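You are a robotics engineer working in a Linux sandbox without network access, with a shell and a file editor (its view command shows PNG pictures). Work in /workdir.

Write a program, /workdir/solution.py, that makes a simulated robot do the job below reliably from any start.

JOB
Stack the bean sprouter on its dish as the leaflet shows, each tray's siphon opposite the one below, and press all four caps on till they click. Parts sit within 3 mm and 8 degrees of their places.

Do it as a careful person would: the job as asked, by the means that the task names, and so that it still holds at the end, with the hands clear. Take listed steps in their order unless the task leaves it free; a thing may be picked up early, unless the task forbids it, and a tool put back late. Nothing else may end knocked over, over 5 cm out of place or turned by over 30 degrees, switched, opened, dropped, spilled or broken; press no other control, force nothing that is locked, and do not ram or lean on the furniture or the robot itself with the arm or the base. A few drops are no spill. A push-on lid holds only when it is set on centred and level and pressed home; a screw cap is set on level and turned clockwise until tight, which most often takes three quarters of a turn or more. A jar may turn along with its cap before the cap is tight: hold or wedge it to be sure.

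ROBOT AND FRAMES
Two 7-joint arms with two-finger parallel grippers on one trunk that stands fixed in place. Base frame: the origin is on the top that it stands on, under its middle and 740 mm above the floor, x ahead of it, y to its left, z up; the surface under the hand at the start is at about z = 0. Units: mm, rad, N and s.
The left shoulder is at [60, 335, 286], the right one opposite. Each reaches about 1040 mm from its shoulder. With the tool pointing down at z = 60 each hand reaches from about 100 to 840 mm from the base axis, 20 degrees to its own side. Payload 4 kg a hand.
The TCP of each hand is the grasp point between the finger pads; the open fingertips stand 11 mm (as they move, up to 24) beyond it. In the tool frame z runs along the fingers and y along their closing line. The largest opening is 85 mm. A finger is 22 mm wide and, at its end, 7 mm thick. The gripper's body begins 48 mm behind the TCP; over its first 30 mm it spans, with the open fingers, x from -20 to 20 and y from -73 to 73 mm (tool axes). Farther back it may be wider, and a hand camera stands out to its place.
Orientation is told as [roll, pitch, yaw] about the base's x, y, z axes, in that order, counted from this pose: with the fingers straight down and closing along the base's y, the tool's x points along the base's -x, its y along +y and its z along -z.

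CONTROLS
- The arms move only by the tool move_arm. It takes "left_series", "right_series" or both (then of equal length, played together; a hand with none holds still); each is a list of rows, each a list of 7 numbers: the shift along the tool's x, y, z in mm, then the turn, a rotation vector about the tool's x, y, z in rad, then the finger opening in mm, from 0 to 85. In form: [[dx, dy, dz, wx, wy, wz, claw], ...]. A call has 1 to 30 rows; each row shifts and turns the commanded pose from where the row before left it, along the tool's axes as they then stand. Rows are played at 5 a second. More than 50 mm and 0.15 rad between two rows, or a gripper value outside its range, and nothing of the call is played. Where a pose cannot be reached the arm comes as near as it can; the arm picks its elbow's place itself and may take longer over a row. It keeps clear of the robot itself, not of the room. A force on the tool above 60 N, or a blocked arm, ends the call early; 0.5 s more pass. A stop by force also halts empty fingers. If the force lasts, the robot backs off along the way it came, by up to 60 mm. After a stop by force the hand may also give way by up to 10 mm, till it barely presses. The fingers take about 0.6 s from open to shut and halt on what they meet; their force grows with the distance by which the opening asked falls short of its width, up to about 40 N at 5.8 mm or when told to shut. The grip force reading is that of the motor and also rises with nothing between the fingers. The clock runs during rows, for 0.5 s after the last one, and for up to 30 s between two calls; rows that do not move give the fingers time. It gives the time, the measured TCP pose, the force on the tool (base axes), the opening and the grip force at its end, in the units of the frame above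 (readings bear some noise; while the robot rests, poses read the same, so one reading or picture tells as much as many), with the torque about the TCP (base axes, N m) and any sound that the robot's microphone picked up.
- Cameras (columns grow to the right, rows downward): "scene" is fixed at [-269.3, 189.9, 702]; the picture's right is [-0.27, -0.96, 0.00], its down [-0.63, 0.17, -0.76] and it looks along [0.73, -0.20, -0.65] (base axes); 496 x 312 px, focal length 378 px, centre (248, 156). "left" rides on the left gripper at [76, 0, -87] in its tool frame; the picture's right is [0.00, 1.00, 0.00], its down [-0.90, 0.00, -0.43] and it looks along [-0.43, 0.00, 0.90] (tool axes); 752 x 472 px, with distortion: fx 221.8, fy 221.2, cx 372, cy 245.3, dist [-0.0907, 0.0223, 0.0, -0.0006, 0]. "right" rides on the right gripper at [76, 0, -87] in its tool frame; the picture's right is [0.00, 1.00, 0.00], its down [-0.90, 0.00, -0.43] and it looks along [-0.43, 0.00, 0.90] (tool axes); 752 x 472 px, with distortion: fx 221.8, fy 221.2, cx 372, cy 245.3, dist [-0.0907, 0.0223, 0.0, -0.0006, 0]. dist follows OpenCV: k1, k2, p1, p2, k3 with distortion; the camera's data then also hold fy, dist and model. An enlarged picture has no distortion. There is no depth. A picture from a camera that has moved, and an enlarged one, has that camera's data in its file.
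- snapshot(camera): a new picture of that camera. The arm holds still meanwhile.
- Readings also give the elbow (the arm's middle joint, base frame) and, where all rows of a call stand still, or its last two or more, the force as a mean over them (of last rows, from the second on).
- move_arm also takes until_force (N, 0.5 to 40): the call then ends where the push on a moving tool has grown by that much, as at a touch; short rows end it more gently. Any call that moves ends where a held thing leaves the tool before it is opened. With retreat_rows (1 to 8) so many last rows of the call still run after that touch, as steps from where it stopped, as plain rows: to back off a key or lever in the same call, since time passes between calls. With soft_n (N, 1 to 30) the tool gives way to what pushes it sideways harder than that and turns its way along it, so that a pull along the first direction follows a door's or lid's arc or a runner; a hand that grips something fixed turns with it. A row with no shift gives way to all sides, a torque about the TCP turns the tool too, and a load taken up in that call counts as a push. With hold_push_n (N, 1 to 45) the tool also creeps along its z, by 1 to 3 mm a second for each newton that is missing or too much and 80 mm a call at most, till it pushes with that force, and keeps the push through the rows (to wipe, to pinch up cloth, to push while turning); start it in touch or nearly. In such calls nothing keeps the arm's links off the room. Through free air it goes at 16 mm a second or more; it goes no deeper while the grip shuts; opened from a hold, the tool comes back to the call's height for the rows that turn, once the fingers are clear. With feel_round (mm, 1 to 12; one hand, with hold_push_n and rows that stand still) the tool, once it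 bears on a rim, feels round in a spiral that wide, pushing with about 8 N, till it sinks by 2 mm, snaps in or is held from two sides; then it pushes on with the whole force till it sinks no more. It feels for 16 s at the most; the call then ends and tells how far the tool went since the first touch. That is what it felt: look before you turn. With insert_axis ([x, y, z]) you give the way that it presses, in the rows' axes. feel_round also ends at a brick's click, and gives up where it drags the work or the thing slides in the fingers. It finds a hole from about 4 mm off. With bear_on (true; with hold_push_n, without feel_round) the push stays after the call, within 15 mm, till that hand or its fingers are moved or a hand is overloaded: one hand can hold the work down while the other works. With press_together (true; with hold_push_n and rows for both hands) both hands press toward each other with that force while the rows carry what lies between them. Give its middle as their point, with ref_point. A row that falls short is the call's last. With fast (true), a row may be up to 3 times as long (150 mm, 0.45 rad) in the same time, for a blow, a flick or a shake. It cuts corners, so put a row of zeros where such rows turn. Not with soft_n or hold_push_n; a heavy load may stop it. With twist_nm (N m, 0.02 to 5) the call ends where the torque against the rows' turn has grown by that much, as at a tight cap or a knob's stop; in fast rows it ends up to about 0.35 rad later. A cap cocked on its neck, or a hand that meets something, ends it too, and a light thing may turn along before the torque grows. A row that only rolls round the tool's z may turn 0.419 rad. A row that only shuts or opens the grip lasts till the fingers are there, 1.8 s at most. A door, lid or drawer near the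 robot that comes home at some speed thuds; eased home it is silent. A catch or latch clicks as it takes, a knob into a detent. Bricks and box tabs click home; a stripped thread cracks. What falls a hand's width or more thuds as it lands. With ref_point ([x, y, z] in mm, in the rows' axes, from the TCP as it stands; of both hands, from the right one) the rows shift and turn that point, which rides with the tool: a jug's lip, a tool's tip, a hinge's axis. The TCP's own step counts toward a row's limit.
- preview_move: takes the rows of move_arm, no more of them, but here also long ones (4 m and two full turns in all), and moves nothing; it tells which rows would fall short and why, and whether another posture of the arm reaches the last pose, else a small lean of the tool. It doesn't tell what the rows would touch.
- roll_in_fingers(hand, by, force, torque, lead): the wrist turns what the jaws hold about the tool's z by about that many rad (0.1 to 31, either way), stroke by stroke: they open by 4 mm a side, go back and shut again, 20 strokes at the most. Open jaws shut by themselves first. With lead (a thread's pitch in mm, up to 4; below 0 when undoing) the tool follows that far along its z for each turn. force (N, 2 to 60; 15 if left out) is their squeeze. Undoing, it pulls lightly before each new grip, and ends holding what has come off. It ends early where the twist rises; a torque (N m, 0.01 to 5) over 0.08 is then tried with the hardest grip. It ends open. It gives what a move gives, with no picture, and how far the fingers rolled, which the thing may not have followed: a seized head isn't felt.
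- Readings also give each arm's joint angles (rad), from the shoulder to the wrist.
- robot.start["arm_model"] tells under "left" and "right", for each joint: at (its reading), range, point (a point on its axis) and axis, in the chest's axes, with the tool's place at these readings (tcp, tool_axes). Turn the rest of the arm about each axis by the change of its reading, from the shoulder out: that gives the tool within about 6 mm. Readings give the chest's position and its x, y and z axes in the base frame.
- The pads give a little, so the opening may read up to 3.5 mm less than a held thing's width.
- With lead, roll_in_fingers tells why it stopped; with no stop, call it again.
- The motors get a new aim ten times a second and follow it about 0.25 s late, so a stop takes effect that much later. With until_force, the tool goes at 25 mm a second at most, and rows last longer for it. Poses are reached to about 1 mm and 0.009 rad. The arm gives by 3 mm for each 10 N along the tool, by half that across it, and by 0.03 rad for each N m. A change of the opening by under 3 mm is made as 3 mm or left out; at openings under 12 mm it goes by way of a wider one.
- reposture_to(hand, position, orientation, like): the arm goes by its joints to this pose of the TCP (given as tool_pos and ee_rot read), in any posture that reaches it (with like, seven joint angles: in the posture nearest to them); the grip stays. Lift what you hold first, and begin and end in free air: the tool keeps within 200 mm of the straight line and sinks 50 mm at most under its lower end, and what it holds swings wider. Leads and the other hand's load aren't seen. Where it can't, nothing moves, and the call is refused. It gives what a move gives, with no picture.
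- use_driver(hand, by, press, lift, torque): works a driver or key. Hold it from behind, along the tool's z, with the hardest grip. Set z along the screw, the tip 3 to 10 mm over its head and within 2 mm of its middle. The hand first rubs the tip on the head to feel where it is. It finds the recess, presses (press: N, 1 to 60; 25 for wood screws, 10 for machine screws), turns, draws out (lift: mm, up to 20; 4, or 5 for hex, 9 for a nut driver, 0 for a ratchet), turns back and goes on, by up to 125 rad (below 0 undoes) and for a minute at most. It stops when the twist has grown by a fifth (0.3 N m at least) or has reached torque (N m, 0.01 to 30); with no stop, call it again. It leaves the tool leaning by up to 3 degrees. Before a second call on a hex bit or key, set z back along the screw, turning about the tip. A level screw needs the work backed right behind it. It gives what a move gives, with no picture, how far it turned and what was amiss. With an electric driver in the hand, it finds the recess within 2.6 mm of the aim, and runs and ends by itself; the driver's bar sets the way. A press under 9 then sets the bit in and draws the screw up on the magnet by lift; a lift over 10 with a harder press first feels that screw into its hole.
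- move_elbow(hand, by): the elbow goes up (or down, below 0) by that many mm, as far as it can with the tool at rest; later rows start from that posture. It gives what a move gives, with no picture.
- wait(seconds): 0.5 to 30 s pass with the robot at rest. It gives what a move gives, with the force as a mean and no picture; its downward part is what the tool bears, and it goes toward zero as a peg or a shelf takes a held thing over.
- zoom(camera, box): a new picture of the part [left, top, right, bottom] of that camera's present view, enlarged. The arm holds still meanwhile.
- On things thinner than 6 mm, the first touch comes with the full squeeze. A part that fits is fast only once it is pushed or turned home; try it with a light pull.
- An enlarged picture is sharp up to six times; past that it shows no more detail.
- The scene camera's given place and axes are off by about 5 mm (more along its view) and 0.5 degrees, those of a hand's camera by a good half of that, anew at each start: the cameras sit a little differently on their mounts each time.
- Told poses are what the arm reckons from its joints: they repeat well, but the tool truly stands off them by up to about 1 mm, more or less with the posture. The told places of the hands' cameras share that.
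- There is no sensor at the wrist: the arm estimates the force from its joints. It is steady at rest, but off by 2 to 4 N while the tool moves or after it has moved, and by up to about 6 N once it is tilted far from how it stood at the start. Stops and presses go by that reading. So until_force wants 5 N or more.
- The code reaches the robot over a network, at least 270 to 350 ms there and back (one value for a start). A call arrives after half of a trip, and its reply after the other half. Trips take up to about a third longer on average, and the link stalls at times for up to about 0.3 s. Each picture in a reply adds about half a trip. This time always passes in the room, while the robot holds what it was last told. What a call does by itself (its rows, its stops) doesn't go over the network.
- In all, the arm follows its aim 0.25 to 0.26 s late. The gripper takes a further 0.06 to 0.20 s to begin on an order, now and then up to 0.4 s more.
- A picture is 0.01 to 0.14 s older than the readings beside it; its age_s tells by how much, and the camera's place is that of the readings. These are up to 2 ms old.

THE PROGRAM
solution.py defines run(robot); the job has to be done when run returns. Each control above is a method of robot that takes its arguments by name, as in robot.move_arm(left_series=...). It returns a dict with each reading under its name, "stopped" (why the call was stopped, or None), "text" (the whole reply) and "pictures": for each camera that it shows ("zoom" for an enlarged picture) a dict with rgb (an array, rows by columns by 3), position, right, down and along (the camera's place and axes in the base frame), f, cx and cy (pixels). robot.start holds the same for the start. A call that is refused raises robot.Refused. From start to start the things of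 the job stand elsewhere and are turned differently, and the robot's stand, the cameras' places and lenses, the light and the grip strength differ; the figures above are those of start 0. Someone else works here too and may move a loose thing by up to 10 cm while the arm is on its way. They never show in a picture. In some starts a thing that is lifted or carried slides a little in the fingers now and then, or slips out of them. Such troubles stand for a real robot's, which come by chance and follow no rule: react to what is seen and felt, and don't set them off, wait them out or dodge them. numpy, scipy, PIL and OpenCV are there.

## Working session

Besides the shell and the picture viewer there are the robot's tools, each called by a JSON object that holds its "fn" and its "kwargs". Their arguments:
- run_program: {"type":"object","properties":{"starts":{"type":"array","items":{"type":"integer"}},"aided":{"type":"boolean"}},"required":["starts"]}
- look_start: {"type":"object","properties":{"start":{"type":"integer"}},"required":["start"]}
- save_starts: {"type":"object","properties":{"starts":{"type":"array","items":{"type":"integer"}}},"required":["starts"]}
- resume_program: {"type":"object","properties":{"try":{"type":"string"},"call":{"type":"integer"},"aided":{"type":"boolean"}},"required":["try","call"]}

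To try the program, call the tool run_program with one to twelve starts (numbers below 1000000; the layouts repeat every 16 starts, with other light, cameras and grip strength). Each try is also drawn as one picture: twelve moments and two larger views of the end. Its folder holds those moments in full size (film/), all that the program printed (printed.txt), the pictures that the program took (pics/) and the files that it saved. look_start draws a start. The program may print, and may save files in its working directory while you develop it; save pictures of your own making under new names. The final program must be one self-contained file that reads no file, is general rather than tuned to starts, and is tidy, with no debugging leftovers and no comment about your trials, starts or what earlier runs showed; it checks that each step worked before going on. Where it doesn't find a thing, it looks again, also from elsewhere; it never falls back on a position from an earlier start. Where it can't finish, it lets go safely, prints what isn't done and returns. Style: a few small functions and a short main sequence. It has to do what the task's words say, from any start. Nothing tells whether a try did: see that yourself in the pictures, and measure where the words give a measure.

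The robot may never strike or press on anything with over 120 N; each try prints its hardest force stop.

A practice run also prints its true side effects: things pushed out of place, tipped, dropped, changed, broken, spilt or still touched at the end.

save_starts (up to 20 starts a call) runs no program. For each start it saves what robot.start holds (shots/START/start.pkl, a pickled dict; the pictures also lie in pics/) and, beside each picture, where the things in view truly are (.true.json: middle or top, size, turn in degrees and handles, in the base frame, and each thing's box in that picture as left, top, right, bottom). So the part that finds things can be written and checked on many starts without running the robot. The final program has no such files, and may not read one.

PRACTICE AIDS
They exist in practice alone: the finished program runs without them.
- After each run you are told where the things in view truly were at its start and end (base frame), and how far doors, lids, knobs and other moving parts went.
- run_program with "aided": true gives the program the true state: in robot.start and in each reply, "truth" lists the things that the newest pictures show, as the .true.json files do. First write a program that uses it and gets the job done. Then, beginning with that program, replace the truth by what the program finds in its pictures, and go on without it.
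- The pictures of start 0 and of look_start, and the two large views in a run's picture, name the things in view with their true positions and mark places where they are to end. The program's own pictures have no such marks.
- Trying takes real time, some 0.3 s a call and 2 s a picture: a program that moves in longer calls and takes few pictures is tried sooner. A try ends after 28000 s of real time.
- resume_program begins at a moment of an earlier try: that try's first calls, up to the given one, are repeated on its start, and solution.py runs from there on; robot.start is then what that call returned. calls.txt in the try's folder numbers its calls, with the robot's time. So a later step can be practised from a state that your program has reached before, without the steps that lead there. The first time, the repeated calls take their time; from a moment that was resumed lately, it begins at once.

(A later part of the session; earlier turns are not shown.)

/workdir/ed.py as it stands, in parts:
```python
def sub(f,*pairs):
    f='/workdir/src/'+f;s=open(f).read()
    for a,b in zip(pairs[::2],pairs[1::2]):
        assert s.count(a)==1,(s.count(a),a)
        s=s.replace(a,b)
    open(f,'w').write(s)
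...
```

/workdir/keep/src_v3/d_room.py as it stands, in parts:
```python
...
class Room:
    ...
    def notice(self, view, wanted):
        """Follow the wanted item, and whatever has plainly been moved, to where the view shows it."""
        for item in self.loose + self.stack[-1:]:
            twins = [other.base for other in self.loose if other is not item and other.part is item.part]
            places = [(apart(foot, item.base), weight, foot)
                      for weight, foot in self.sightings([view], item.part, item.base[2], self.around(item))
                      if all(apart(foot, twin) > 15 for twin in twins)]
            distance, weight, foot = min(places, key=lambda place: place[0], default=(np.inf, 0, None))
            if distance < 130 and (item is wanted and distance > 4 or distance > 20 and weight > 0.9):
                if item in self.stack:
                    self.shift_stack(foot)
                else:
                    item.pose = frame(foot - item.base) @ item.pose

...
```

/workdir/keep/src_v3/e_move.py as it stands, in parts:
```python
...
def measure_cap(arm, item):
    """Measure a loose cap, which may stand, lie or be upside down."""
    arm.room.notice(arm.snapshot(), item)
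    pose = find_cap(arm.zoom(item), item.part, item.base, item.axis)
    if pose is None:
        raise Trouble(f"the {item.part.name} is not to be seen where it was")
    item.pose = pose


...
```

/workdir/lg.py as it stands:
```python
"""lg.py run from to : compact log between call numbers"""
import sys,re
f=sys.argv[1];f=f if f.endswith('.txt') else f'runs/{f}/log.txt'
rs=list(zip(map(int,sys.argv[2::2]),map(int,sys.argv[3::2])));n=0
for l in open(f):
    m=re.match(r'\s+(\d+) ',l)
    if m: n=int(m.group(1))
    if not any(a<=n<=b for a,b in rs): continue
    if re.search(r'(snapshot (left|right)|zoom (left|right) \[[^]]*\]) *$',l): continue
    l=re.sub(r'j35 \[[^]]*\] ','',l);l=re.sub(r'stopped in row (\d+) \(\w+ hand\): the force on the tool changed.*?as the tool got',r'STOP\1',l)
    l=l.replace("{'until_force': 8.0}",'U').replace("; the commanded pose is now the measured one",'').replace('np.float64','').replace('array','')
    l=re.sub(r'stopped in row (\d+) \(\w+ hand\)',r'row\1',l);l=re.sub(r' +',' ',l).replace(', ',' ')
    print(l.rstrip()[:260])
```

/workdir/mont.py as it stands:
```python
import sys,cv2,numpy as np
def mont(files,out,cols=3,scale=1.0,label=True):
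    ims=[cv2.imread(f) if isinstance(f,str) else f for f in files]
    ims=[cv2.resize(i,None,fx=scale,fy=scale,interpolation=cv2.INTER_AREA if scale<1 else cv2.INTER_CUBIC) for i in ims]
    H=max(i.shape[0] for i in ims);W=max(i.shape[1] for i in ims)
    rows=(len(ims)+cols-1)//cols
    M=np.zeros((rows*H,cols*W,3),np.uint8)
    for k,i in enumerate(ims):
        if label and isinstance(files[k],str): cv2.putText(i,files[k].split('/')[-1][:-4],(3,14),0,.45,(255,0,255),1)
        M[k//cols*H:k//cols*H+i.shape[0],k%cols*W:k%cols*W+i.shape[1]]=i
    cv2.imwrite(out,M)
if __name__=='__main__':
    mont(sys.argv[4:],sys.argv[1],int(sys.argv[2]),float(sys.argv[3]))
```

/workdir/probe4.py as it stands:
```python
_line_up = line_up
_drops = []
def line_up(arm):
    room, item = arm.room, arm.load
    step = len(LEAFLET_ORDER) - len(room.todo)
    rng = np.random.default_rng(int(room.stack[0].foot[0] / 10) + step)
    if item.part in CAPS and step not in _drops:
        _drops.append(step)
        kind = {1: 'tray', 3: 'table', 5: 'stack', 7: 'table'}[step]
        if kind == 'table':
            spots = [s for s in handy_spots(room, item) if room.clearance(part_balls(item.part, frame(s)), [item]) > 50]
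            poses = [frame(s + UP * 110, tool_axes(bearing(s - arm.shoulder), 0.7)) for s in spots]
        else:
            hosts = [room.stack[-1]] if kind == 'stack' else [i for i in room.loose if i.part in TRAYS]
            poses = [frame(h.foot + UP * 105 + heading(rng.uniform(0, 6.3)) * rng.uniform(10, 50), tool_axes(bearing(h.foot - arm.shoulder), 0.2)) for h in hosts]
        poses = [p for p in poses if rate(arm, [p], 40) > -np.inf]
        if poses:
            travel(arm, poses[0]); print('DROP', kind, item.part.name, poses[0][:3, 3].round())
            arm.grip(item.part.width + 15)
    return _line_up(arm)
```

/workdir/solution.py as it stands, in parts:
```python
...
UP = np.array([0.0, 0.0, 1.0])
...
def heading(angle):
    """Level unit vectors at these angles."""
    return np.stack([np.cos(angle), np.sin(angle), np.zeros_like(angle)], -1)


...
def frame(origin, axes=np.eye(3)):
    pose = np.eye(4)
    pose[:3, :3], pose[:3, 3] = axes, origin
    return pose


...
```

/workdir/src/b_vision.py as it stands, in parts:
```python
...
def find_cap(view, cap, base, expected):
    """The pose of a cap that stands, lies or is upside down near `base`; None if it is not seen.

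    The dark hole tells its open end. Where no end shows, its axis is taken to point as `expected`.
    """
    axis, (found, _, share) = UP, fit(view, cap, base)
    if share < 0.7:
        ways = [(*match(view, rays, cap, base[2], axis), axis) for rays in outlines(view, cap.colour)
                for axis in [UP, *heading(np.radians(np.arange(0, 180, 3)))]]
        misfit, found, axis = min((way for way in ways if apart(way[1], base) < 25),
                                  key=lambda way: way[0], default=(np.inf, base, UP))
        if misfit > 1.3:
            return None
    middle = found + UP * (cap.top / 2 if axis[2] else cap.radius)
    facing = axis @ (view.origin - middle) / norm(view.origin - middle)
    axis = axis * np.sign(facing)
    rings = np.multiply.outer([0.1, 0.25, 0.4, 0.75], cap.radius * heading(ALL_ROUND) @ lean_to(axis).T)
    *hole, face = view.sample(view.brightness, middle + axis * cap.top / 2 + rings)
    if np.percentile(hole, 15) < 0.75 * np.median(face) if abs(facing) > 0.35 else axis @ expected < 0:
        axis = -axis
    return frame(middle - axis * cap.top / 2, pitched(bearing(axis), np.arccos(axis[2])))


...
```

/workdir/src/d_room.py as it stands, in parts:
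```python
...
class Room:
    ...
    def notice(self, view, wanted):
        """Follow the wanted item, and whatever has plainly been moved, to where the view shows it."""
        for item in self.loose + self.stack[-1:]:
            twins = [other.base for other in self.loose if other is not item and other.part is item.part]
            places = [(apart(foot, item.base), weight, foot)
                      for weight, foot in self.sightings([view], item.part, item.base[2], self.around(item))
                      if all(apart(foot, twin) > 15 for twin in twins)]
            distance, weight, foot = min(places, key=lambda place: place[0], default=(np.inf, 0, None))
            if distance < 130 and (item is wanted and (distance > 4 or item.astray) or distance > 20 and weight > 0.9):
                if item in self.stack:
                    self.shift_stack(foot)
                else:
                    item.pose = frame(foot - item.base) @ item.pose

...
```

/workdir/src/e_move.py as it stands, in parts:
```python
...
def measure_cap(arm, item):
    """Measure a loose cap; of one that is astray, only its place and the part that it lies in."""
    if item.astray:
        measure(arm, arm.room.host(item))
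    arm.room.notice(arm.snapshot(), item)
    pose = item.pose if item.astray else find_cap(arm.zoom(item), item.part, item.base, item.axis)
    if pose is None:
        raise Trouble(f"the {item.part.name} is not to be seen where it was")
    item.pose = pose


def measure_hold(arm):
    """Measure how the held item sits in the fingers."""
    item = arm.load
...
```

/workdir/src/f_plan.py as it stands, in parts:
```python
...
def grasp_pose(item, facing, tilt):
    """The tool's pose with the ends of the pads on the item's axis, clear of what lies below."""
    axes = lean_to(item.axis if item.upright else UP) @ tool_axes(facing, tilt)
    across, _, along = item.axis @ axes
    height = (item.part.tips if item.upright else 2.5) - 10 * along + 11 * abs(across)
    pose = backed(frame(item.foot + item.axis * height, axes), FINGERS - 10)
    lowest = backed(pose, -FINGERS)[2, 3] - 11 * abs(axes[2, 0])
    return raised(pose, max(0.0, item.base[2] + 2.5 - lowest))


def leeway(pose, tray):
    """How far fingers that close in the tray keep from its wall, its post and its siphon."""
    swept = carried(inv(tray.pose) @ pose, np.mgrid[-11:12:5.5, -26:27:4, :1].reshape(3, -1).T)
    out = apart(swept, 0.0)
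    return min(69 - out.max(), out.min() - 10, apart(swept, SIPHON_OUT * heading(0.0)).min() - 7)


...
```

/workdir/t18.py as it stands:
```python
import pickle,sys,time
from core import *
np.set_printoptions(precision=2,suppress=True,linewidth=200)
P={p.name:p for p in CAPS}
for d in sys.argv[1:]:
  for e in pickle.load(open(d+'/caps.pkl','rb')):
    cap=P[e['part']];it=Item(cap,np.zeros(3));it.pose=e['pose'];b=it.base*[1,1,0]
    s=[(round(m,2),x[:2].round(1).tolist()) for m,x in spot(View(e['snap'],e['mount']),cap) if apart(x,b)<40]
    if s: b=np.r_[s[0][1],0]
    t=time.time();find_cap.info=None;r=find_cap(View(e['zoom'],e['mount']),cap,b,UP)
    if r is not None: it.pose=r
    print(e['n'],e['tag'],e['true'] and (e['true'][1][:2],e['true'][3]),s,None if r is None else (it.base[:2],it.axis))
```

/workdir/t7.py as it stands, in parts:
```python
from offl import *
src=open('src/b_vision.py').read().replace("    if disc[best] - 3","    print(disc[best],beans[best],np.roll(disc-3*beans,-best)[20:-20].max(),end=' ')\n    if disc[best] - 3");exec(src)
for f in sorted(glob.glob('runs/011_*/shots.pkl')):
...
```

```bash
cd /workdir; python3 lg.py 024_start8 270 285 | cut -c1-170; echo; python3 lg.py 024_start11 91 103 | cut -c1-170;echo; python3 lg.py 024_start2 109 115 | cut -c1-170; python3 showfit.py runs/024_start8 273 276 279 282 >/dev/null; cp pics/m.png pics/m1.png;  python3 showfit.py runs/024_start11 $(seq 92 101)
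```

```text
 270 t685 repo r [586.8 -326.0 108.4] [ 0. -0.35 -2.67] F [-0.2 -0.2 0.7] g 84.7 0.1
 fit siphon cap from [ 551.48 -344.14 0. ] to [ 553.06 -343.37 0. ] axis [ 0. -0.] share 0.68
 find_cap (([ 561.35 -339.08 9. ]) ([-0.89 -0.45 0. ]))
 273 t692 repo r [561.3 -305.4 97.7] [-0.08 -0.18 2.15] F [0.3 1.0 0.3] g 84.7 0.2
 274 t696 repo r [516.6 -361.9 108.9] [ 0. -0.35 0.47] F [-1.9 0.2 -0.5] g 84.7 0.0
 fit siphon cap from [ 552. -343.85 0. ] to [ 550.76 -344.45 0. ] axis [0. 0.] share 0.93
 find_cap (([ 550.76 -344.45 0. ]) ([0. 0. 1.]))
 277 t700 repo r [550.5 -344.6 115.8] [ 0. -0. 1.31] F [-0.1 -0.2 -0.4] g 84.7 0.0
 fit siphon cap from [ 550.76 -344.45 0. ] to [ 552.92 -346.28 0. ] axis [0. 0.] share 0.31
 find_cap (([ 560.64 -339.11 9. ]) ([-0.89 -0.45 0. ]))
 280 t706 repo r [515.8 -362.4 109.2] [-0. -0.35 0.47] F [-0.6 0.3 0.0] g 84.7 0.1
 fit siphon cap from [ 551.29 -343.88 0. ] to [ 550.69 -344.26 0. ] axis [0. 0.] share 0.92
 find_cap (([ 550.69 -344.26 0. ]) ([0. 0. 1.]))
 283 t710 repo r [550.8 -344.3 115.8] [ 0. -0. 1.31] F [-0.6 0.1 -0.6] g 84.7 0.0
 fit siphon cap from [ 550.69 -344.26 0. ] to [ 552.81 -346.1 0. ] axis [0. 0.] share 0.33
 find_cap (([ 560.55 -338.91 9. ]) ([-0.89 -0.45 0. ]))
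!! Trouble: the siphon cap keeps moving.
> free_hands
> survey

 91 t209 move l [404.6 58.3 112.3] [-0. -0. 2.62] F [-1.4 -0.4 -3.0] g 18.2 38.1 cap [409 56 96] y0 t180
> set_down left
 92 t212 repo l [348.4 99.5 102.0] [0. 0. 2.47] F [-0.9 -2.0 -0.3] g 18.2 38.3 cap [352 96 86] y0 t180
> lower left [348.16 99. 31.4 ]
 93 t215 move l [347.9 99.2 53.7] [0. 0. 2.47] F [-0.7 0.4 0.6] g 18.2 38.0 U cap [351 96 37] y0 t180
 94 t218 move l [348.4 99.1 27.2] [0. 0. 2.47] F [-1.8 -1.6 1.6] g 18.2 37.3 U cap [352 96 11] y0 t180
 short by -4.2
 95 t220 move l [348.3 99.2 27.1] [0. 0. 2.47] F [-1.7 -1.6 1.2] g 30.0 0.1
 96 t222 move l [348.4 99.8 76.7] [0. 0. 2.47] F [-0.3 0.0 -1.6] g 30.0 0.0
 97 t224 move l [348.6 99.8 111.3] [0. 0. 2.47] F [-1.7 -0.7 -1.1] g 85.1 0.0
> approach siphon cap[348. 99. 0.]
 98 t225 repo l [347.7 99.1 116.3] [0. 0. 2.62] F [-1.2 -0.3 -2.2] g 85.1 0.0
 fit siphon cap from [348. 99. 0.] to [350.36 96.82 0. ] axis [-0. 0.] share 0.78
 find_cap (([350.36 96.82 21. ]) ([-0. -0. -1.]))
> take left siphon cap[350.36 96.82 21. ] [350.36 96.82 42.8 ]
 101 t234 move l [350.3 97.0 97.7] [0. 0. 2.62] F [-3.7 -0.5 1.6] g 36.3 0.0
 102 t238 move l [350.0 96.5 43.3] [0. 0. 2.62] F [-2.2 -0.1 0.5] g 36.3 0.0 U
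 103 t239 move l [350.5 96.2 44.8] [0. 0. 2.62] F [-3.2 0.0 3.0] g 0.0 27.7 cap [351 95 11] y0 t180
!! Trouble: the fingers missed the siphon cap.
> free_hands

 109 t298 repo r [636.1 -236.9 435.3] [ 0.06 0.39 -2.87] F [-0.8 -0.5 -1.7] g 85.1 0.1
 110 t301 repo r [686.2 -146.4 126.8] [ 0. 0. -2.62] F [0.3 1.0 -1.1] g 85.1 0.1
 fit blue tray from [ 728.51 -126.6 0. ] to [ 728.21 -127.04 0.39] axis [0.27 0.03] share 1.00
 find_siphon (([ 684.19 -118.82 24.6 ]) (169.4) (44.79))
> take right siphon cap[ 681.42 -149.62 10.7 ] [ 681.42 -149.62 41.5 ]
 114 t307 move r [680.8 -149.9 96.7] [ 0. -0. -2.62] F [0.5 -0.6 -1.7] g 35.6 0.1
 115 t310 move r [681.4 -149.1 54.6] [ 0. -0. -2.62] F [-0.1 0.5 0.2] g 36.0 0.2 U STOP14 cap [673 -143 23] y0 t14
!! Trouble: the fingers met something on the way to the siphon cap.
> free_hands
100 runs/024_start11/pics/127_zoom.png
```

```bash
cd /workdir; cat > /tmp/e.py <<'E'
from ed import *
sub('b_vision.py','''    if share < 0.7:
''','''    if share < 0.7 or abs(expected[2]) < 0.7:
''','''key=lambda way: way[0], default=(np.inf, base, UP))
        if misfit > 1.3:''','''key=lambda way: way[0] - 0.3 * abs(way[2] @ expected), default=(np.inf, base, UP))
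        if misfit > 4:''','''The dark hole tells its open end. Where no end shows, its axis is taken to point as `expected`.''','''The dark hole tells its open end. Where the view leaves doubt, its axis is taken as `expected`.''')
sub('e_move.py','''    pose = item.pose if item.astray else find_cap(''','''    pose = find_cap(''','''was")
    item.pose = pose
''','''was")
    item.pose = pose
    if item.astray:
        item.pose = frame(item.base)
''')
sub('d_room.py','(item is wanted and (distance > 4 or item.astray) or','(item is wanted and distance > 4 or')
sub('f_plan.py','SIPHON_OUT * heading(0.0)','(tray.siphon or 0) * heading(0.0)','height = (item.part.tips if item.upright else 2.5) - 10 * along + 11 * abs(across)','height = max(0.0, (item.part.tips if item.upright else 2.5) - 10 * along + 11 * abs(across))')
E
PYTHONPATH=. python3 /tmp/e.py; python3 build.py dev; cat probe4.py >> solution.py; python3 t18.py runs/020_start8 runs/020_start9 | grep -c None
```

```text
6
```

{"fn": "run_program", "kwargs": {"starts": [8,9,11,2], "aided": true}}

```text
start 8: the program ran to its end; ended at 1310 s after 514 calls; force stops 0; side effects: none; picture: runs/025_start8/film.png
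truly, at the start (base frame, mm): drip dish middle [416.0, 67.0, 18.0], turned -171.0 degrees; sprouting tray middle [357.0, -208.0, 23.0], turned -70.0 degrees; sprouting tray middle [566.0, -293.0, 23.0], turned -88.0 degrees; sprouting tray middle [566.0, 404.0, 23.0], turned 78.0 degrees; sprouter lid middle [298.0, 274.0, 19.0], turned -83.0 degrees; siphon cap middle [458.0, -335.0, 11.0], turned -14.0 degrees; siphon cap middle [356.0, -435.0, 11.0], turned 112.0 degrees; siphon cap middle [505.0, 208.0, 11.0], turned 170.0 degrees; vent cap middle [442.0, 528.0, 9.0], turned -36.0 degrees; leaflet middle [674.0, 28.0, 133.0], turned -90.0 degrees
truly, at the end (base frame, mm): sprouting tray middle [416.0, 68.0, 90.0], turned 150.0 degrees; sprouting tray middle [517.0, 14.0, 72.0], turned 1.0 degrees; sprouter lid middle [298.0, 274.0, 19.0], turned -83.0 degrees; siphon cap middle [377.0, 90.0, 89.0], turned -99.0 degrees; vent cap middle [442.0, 528.0, 9.0], turned -36.0 degrees
[69] DROP tray siphon cap [592. 377. 105.]
[70] Trouble: the siphon cap slipped out of the fingers.
[198] DROP table siphon cap [ 546. -330.  110.]
[199] Trouble: the siphon cap slipped out of the fingers.
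[307] DROP stack siphon cap [427.  60. 210.]
[308] Trouble: the siphon cap slipped out of the fingers.
[336] Trouble: the fingers met something on the way to the siphon cap.
[384] Trouble: the blue tray is not to be seen where it was.
[427] Trouble: the blue tray is not to be seen where it was.
[470] Trouble: the blue tray is not to be seen where it was.
[513] Trouble: the blue tray is not to be seen where it was.
[513] Giving up: the siphon cap could not be put on. Not put on: siphon cap, lid, vent cap.

start 9: the program ran to its end; ended at 2873 s after 1177 calls; force stops 0; side effects: none; picture: runs/025_start9/film.png
truly, at the start (base frame, mm): drip dish middle [450.0, 52.0, 18.0], turned -120.0 degrees; sprouting tray middle [126.0, -176.0, 23.0], turned -111.0 degrees; sprouting tray middle [473.0, -247.0, 23.0], turned 107.0 degrees; sprouting tray middle [490.0, 293.0, 23.0], turned -115.0 degrees; sprouter lid middle [213.0, 189.0, 19.0], turned -130.0 degrees; siphon cap middle [377.0, -368.0, 11.0], turned 24.0 degrees; siphon cap middle [607.0, -376.0, 11.0], turned 39.0 degrees; siphon cap middle [474.0, 527.0, 11.0], turned -148.0 degrees; vent cap middle [515.0, 447.0, 9.0], turned 112.0 degrees; leaflet middle [674.0, 28.0, 133.0], turned -90.0 degrees
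truly, at the end (base frame, mm): drip dish middle [450.0, 52.0, 18.0], turned -120.0 degrees; sprouting tray middle [451.0, 52.0, 52.0], turned -60.0 degrees; sprouting tray middle [451.0, 53.0, 90.0], turned 120.0 degrees; sprouting tray middle [451.0, 52.0, 128.0], turned -57.0 degrees; sprouter lid middle [452.0, 52.0, 162.0], turned -175.0 degrees; vent cap middle [481.0, -131.0, 9.0], turned -49.0 degrees
[70] DROP tray siphon cap [ 481. -245.  105.]
[71] Trouble: the siphon cap slipped out of the fingers.
[183] Trouble: the yellow tray does not sit right.
[254] DROP table siphon cap [ 612. -330.  110.]
[255] Trouble: the siphon cap slipped out of the fingers.
[334] Trouble: the blue tray slipped out of the fingers.
[373] DROP stack siphon cap [461.  10. 210.]
[374] Trouble: the siphon cap slipped out of the fingers.
[435] Trouble: the siphon cap keeps moving.
[493] Trouble: the siphon cap keeps moving.
[551] Trouble: the siphon cap keeps moving.
[688] DROP table vent cap [546. 330. 110.]
[689] Trouble: the vent cap slipped out of the fingers.
[794] Trouble: the vent cap could not be brought near.
[887] Trouble: the vent cap is not to be seen where it was.
[990] Trouble: the vent cap could not be brought near.
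[1084] Trouble: the vent cap could not be brought near.
[1176] Trouble: the vent cap could not be brought near.
[1176] Giving up: the vent cap could not be put on. Not put on: vent cap.

start 11: the program ran to its end; ended at 1447 s after 545 calls; force stops 0; side effects: none; picture: runs/025_start11/film.png
truly, at the start (base frame, mm): drip dish middle [217.0, 103.0, 18.0], turned 113.0 degrees; sprouting tray middle [254.0, -285.0, 23.0], turned 154.0 degrees; sprouting tray middle [447.0, 37.0, 23.0], turned 18.0 degrees; sprouting tray middle [278.0, 338.0, 23.0], turned -82.0 degrees; sprouter lid middle [406.0, 539.0, 19.0], turned 1.0 degrees; siphon cap middle [527.0, -287.0, 11.0], turned -63.0 degrees; siphon cap middle [266.0, -106.0, 11.0], turned 1.0 degrees; siphon cap middle [496.0, 373.0, 11.0], turned -162.0 degrees; vent cap middle [271.0, 550.0, 9.0], turned 83.0 degrees; leaflet middle [682.0, 125.0, 133.0], turned -90.0 degrees
truly, at the end (base frame, mm): drip dish middle [217.0, 103.0, 18.0], turned 113.0 degrees; sprouting tray middle [217.0, 102.0, 52.0], turned -165.0 degrees; sprouting tray middle [218.0, 102.0, 90.0], turned 15.0 degrees; sprouting tray middle [217.0, 103.0, 128.0], turned -164.0 degrees; sprouter lid middle [406.0, 539.0, 19.0], turned 1.0 degrees; siphon cap middle [160.0, 124.0, 129.0], turned 45.0 degrees; vent cap middle [271.0, 550.0, 9.0], turned 83.0 degrees
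[73] DROP tray siphon cap [429.  46. 105.]
[74] Trouble: the siphon cap slipped out of the fingers.
[206] DROP table siphon cap [480.  99. 110.]
[207] Trouble: the siphon cap slipped out of the fingers.
[228] Trouble: the fingers missed the siphon cap.
[338] DROP stack siphon cap [198. 104. 210.]
[339] Trouble: the siphon cap slipped out of the fingers.
[389] Trouble: the siphon cap is not to be seen where it was.
[439] Trouble: the siphon cap is not to be seen where it was.
[475] Trouble: no hand can get at the siphon cap.
[509] Trouble: no hand can get at the siphon cap.
[543] Trouble: no hand can get at the siphon cap.
[543] Giving up: the siphon cap could not be put on. Not put on: siphon cap, lid, vent cap.

start 2: the program ran to its end; ended at 1964 s after 686 calls; force stops 0; side effects: none; picture: runs/025_start2/film.png
truly, at the start (base frame, mm): drip dish middle [497.0, 65.0, 18.0], turned 72.0 degrees; sprouting tray middle [194.0, 88.0, 23.0], turned 89.0 degrees; sprouting tray middle [200.0, -150.0, 23.0], turned 4.0 degrees; sprouting tray middle [729.0, -128.0, 23.0], turned 170.0 degrees; sprouter lid middle [728.0, 186.0, 19.0], turned 148.0 degrees; siphon cap middle [404.0, -160.0, 11.0], turned 4.0 degrees; siphon cap middle [446.0, -148.0, 11.0], turned 80.0 degrees; siphon cap middle [771.0, 45.0, 11.0], turned -65.0 degrees; vent cap middle [854.0, -80.0, 9.0], turned 122.0 degrees; leaflet middle [478.0, -335.0, 133.0], turned -180.0 degrees
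truly, at the end (base frame, mm): drip dish middle [497.0, 65.0, 18.0], turned 72.0 degrees; sprouting tray middle [498.0, 65.0, 52.0], turned 60.0 degrees; sprouting tray middle [497.0, 64.0, 90.0], turned -120.0 degrees; sprouting tray middle [497.0, 65.0, 128.0], turned 60.0 degrees; sprouter lid middle [728.0, 186.0, 19.0], turned 148.0 degrees; siphon cap middle [518.0, 117.0, 125.0], turned -97.0 degrees; vent cap middle [854.0, -80.0, 9.0], turned 122.0 degrees
[74] DROP tray siphon cap [ 674. -142.  105.]
[75] Trouble: the siphon cap slipped out of the fingers.
[171] Trouble: the siphon cap slipped out of the fingers.
[255] Trouble: the siphon cap slipped out of the fingers.
[326] DROP table siphon cap [711. 330. 110.]
[327] Trouble: the siphon cap slipped out of the fingers.
[373] Trouble: no hand can get at the siphon cap.
[418] Trouble: no hand can get at the siphon cap.
[523] Trouble: the blue tray does not sit right.
[580] Trouble: the siphon cap was not found.
[597] Trouble: no hand can get at the siphon cap.
[615] Trouble: no hand can get at the siphon cap.
[633] Trouble: no hand can get at the siphon cap.
[667] Trouble: no hand can get at the siphon cap.
[685] Trouble: no hand can get at the siphon cap.
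[685] Giving up: the siphon cap could not be put on. Not put on: siphon cap, lid, vent cap.
```

```bash
cd /workdir; python3 lg.py 025_start9 172 183 | cut -c1-170 | tail -12; python3 lg.py 025_start2 512 523 | cut -c1-170 | tail -12; echo; python3 lg.py 025_start8 335 340 | cut -c1-200; echo; python3 lg.py 025_start9 700 765 | grep -E "^>|find_cap|g 4[0-9]\.|short" | grep -v " U\| 50\." | cut -c1-130
```

```text
> lower right [450.4 51.12 113.88]
 177 t375 move r [450.5 50.9 135.3] [ 0. -0. -2.65] F [1.0 -1.0 -0.9] g 19.9 33.8 U tray [451 51 110] y125 t0
 178 t379 move r [450.7 51.3 114.4] [ 0. 0. -2.65] F [-2.0 -2.2 0.0] g 19.9 33.8 U STOP14 tray [451 52 90] y125 t0
 short by 0.5
 179 t380 move r [450.7 51.4 114.4] [ 0. 0. -2.65] F [-1.8 -2.4 -0.3] g 31.9 0.1
 180 t382 move r [450.4 51.1 164.9] [ 0. 0. -2.65] F [0.4 -0.5 -0.8] g 31.9 0.1
 181 t384 move r [450.2 50.5 199.9] [ 0. 0. -2.65] F [-0.3 -0.6 -1.9] g 85.2 0.0
 fit yellow tray from [450.64 52.19 67.72] to [450.62 52.28 67.06] axis [0.11 0. ] share 1.00
 find_siphon (([424.88 89.18 91.11]) (124.9) (45.0))
!! Trouble: the yellow tray does not sit right.
> free_hands
> survey
> lower right [496.82 65.63 151.69]
 517 t1429 move r [496.8 65.6 172.9] [-0. 0. 1.49] F [1.3 -0.5 -2.3] g 19.6 45.2 U tray [497 64 149] y56 t0 | cap [522 115 146] y0 t90
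 518 t1433 move r [496.3 65.5 152.0] [-0. -0. 1.49] F [-0.3 -1.3 -1.3] g 19.6 44.5 U STOP14 tray [496 65 128] y56 t0 | cap [521 116 125] y0 t90
 short by 0.3
 519 t1434 move r [496.4 65.6 152.0] [-0. -0. 1.49] F [-0.4 -0.7 -2.1] g 31.7 0.2 tray [497 65 128] y56 t0
 520 t1436 move r [496.0 65.8 202.3] [-0. -0. 1.49] F [-1.0 -1.0 -2.7] g 31.7 0.1
 521 t1437 move r [496.3 66.1 237.1] [-0. -0. 1.49] F [0.2 -1.5 -1.8] g 85.1 0.1
 fit blue tray from [496.41 65.4 105.61] to [495.95 65.79 105.31] axis [ 0.18 -0.17] share 1.00
 find_siphon (([521.53 103.24 129.34]) (55.7) (45.35))
!! Trouble: the blue tray does not sit right.
> free_hands
> survey

 335 t744 move r [453.9 63.5 201.2] [ 0. -0. -1.57] F [0.2 0.4 0.0] g 36.0 0.0
 336 t747 move r [454.2 63.5 162.8] [-0. -0. -1.57] F [-0.1 -0.6 0.6] g 36.5 0.4 U STOP13
!! Trouble: the fingers met something on the way to the siphon cap.
> free_hands
 337 t749 move r [454.2 63.4 162.4] [ 0. -0. -1.57] F [-0.2 0.0 -1.4] g 48.5 0.0 tray [418 67 128] y-30 t1 | cap [456 58 125] y0 t90
 338 t750 move r [453.9 63.6 212.4] [ 0. -0. -1.57] F [-0.2 -0.8 -1.3] g 48.5 0.0 tray [418 67 178] y-30 t1 | cap [456 59 175] y0 t90
 339 t752 move r [453.2 62.9 247.7] [ 0. 0. -1.57] F [1.2 -0.1 -0.3] g 85.2 0.0 tray [416 68 90] y150 t0 | tray [522 17 73] y-3 t60 | cap [555 -6 26] y0 t120 | leaflet [680 28 133] y0 t0
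> survey
 340 t754 repo r [530.2 -126.7 464.8] [ 0.17 0.36 -2.32] F [-1.1 0.2 -0.4] g 85.2 0.1 tray [517 14 72] y1 t62 | cap [539 -2 17] y0 t118

 find_cap (([613.72 346.34 18. ]) ([-0. -0. -1.]))
> take left vent cap[613.72 346.34 18. ] [613.72 346.34 32.3 ]
> set_down left
> lower left [512.72 329.75 32.87]
 short by -0.3
 711 t1598 move l [512.7 330.0 32.5] [-0. 0.01 3.14] F [-0.2 -1.4 1.4] g 42.7 0.1
 712 t1600 move l [512.3 330.1 82.0] [-0. 0.01 3.14] F [-0.1 -2.4 1.1] g 42.7 0.0
> approach vent cap[513. 330. 15.8]
 find_cap (([512.62 328.73 18. ]) ([-0. -0. -1.]))
 find_cap (([513.22 328.08 18. ]) ([-0. -0. -1.]))
> take left vent cap[513.22 328.08 18. ] [518.96 333.94 29.1 ]
> set_down left
> lower left [311.93 -28.17 35.37]
 short by -2.0
 732 t1647 move l [312.1 -28.3 31.2] [-0. 0.44 2.19] F [0.2 -2.5 1.3] g 43.9 0.0 cap [326 -52 9] y0 t180
 733 t1649 move l [299.8 -10.3 76.7] [-0. 0.44 2.19] F [-0.1 -1.5 0.8] g 43.9 0.1
> approach vent cap[315. -33. 15.8]
 find_cap (([324.65 -50.87 18. ]) ([-0. -0. -1.]))
 find_cap (([324.48 -50.22 18. ]) ([-0. -0. -1.]))
> take left vent cap[324.48 -50.22 18. ] [329.17 -56.96 29.1 ]
> set_down left
> lower left [312.14 -61.23 35.65]
 short by -1.0
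 754 t1702 move l [311.8 -61.2 34.6] [0. 0.43 2.14] F [-0.7 -0.7 2.2] g 43.7 0.0 cap [330 -91 9] y0 t180
 755 t1704 move l [301.1 -43.2 80.3] [0. 0.43 2.14] F [-1.1 -1.7 0.4] g 43.7 0.1
> approach vent cap[315. -66. 15.8]
 find_cap (([328.82 -89.24 18. ]) ([-0. -0. -1.]))
 find_cap (([330.51 -88.16 18. ]) ([-0. -0. -1.]))
> take left vent cap[330.51 -88.16 18. ] [328.67 -96.16 29.1 ]
```

```bash
cd /workdir && ls && wc -l src/*.py && cat build.py && cat src/a_head.py
```

```text
build.py
core.py
core_v3.py
dev.py
devbase.py
ed.py
harness.py
keep
kin.py
leaf.py
lg.py
m1.txt
m2.txt
mkres.py
mock.py
mont.py
offl.py
pic.py
pics
probe1.py
probe2.py
probe3.py
probe4.py
runs
shots
showfit.py
solution.py
src
start0
t1.py
t10.py
t11.py
t12.py
t13.py
t14.py
t15.py
t16.py
t17.py
t18.py
t19.py
t2.py
t20.py
t3.py
t4.py
t5.py
t6.py
t7.py
t8.py
t9.py
tools_truth.py
vis.py
x007.pkl
  112 src/a_head.py
  240 src/b_vision.py
  149 src/c_arm.py
  194 src/d_room.py
  182 src/e_move.py
  102 src/f_plan.py
  222 src/g_job.py
 1201 total
import sys,glob
s=''.join(open(f).read().rstrip('\n')+'\n\n\n' for f in sorted(glob.glob('/workdir/src/[a-z]_*.py'))).rstrip('\n')+'\n'
open('/workdir/core.py','w').write(s)
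if 'final' in sys.argv: open('/workdir/solution.py','w').write(s)
elif 'dev' in sys.argv: open('/workdir/solution.py','w').write(s+'\n\n'+open('/workdir/harness.py').read())
"""Assemble the bean sprouter: dish, three trays with siphon caps, lid and vent cap.

Lengths are in mm and angles in rad, in the robot's base frame unless told otherwise.
A pose is a 4 x 4 matrix.
"""
from collections import namedtuple
from itertools import product

import cv2
import numpy as np
from numpy.linalg import inv, norm
from scipy.ndimage import gaussian_filter1d
from scipy.optimize import least_squares
from scipy.spatial.transform import Rotation

UP = np.array([0.0, 0.0, 1.0])
ALL_ROUND = np.radians(np.arange(0, 360, 15))

# A part's outline is a cylinder of `radius` from `low` to `high` above its foot; `top` is its
# whole height. The fingers close on `width`, with their tips `tips` above its foot.
Part = namedtuple("Part", "name colour radius low high top width tips")
DISH = Part("dish", "white", 79.0, 4.5, 35.7, 36.0, None, None)
GREEN, YELLOW, BLUE = TRAYS = [Part(f"{colour} tray", colour, 73.0, 6.6, 44.8, 45.0, 20.0, 22.0)
                               for colour in ("green", "yellow", "blue")]
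LID = Part("lid", "white", 73.0, 7.0, 10.3, 38.0, 28.0, 14.0)
SIPHON_CAP = Part("siphon cap", "red", 9.0, 0.5, 19.8, 21.0, 18.0, 6.5)
VENT_CAP = Part("vent cap", "green", 15.8, 0.5, 16.7, 18.0, 32.0, 4.5)
CAPS = [SIPHON_CAP, VENT_CAP]
LEAFLET_ORDER = [GREEN, SIPHON_CAP, YELLOW, SIPHON_CAP, BLUE, SIPHON_CAP, LID, VENT_CAP]

SKIRT = 6.9            # how deep a tray or the lid nests in the part below
TRAY_FLOOR = 10.7      # where a siphon cap's foot ends up, above the tray's foot
SIPHON_OUT = 45.0      # the siphon's distance from the tray's axis
SIPHON_TOP = 24.0      # the height of the edge of its head
LID_SHOULDER = 28.0    # where the vent cap's foot ends up, above the lid's foot

# The leaflet leans back from its front edge; its coloured drawings, as (across, height).
LEAFLET_HALF, LEAFLET_TOP, LEAFLET_DEPTH, LEAFLET_LEAN = 212.0, 267.0, 195.0, 0.535
LEAFLET_SPOTS = {
    "green": [(-50, 200), (45, 178), (15, 172), (-155, 42), (-27, 15), (126, 37), (-114, 74)],
    "yellow": [(150, 205), (-150, 92), (-120, 128), (-27, 27)],
    "blue": [(-50, 128), (52, 95), (25, 138), (-27, 42)],
    "red": [(50, 198), (50, 121), (-152, 121), (90, 231), (90, 154), (-112, 154)],
    "white": [(u, z) for u in (-190, -88, 112, 192) for z in (25, 105, 185)] + [(45, 30), (90, 255)],
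}


class Trouble(Exception):
    """A step did not work out as it should."""


def best_of(rated):
    """Of (rating, thing) pairs, the thing that is rated highest; None if all are rated -inf."""
    rating, thing = max(rated, key=lambda entry: entry[0], default=(-np.inf, None))
    return thing if rating > -np.inf else None


# ---------------------------------------------------------------- geometry

def turn(vector):
    return cv2.Rodrigues(np.asarray(vector, float))[0]


def heading(angle):
    """Level unit vectors at these angles."""
    return np.stack([np.cos(angle), np.sin(angle), np.zeros_like(angle)], -1)


def bearing(vector):
    return np.arctan2(vector[1], vector[0])


def wrap(angle):
    return (angle + np.pi) % (2 * np.pi) - np.pi


def apart(a, b):
    """Level distance."""
    return norm((a - b)[..., :2], axis=-1)


def pitched(swing, pitch):
    """Axes turned about z and then about their own y."""
    return turn(UP * swing) @ turn([0, pitch, 0])


def lean_to(axis):
    """The shortest turn that takes the vertical to `axis`."""
    normal = np.cross(UP, axis)
    return turn(normal / (norm(normal) + 1e-12) * np.arccos(np.clip(axis[2], -1, 1)))


def frame(origin, axes=np.eye(3)):
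    pose = np.eye(4)
    pose[:3, :3], pose[:3, 3] = axes, origin
    return pose


def carried(pose, points):
    """Points given in the pose's own frame, in the frame that the pose is given in."""
    return points @ pose[:3, :3].T + pose[:3, 3]


def raised(pose, height):
    return frame(UP * height) @ pose


def backed(pose, distance):
    """A tool pose drawn back along the fingers."""
    return pose @ frame(-UP * distance)
```

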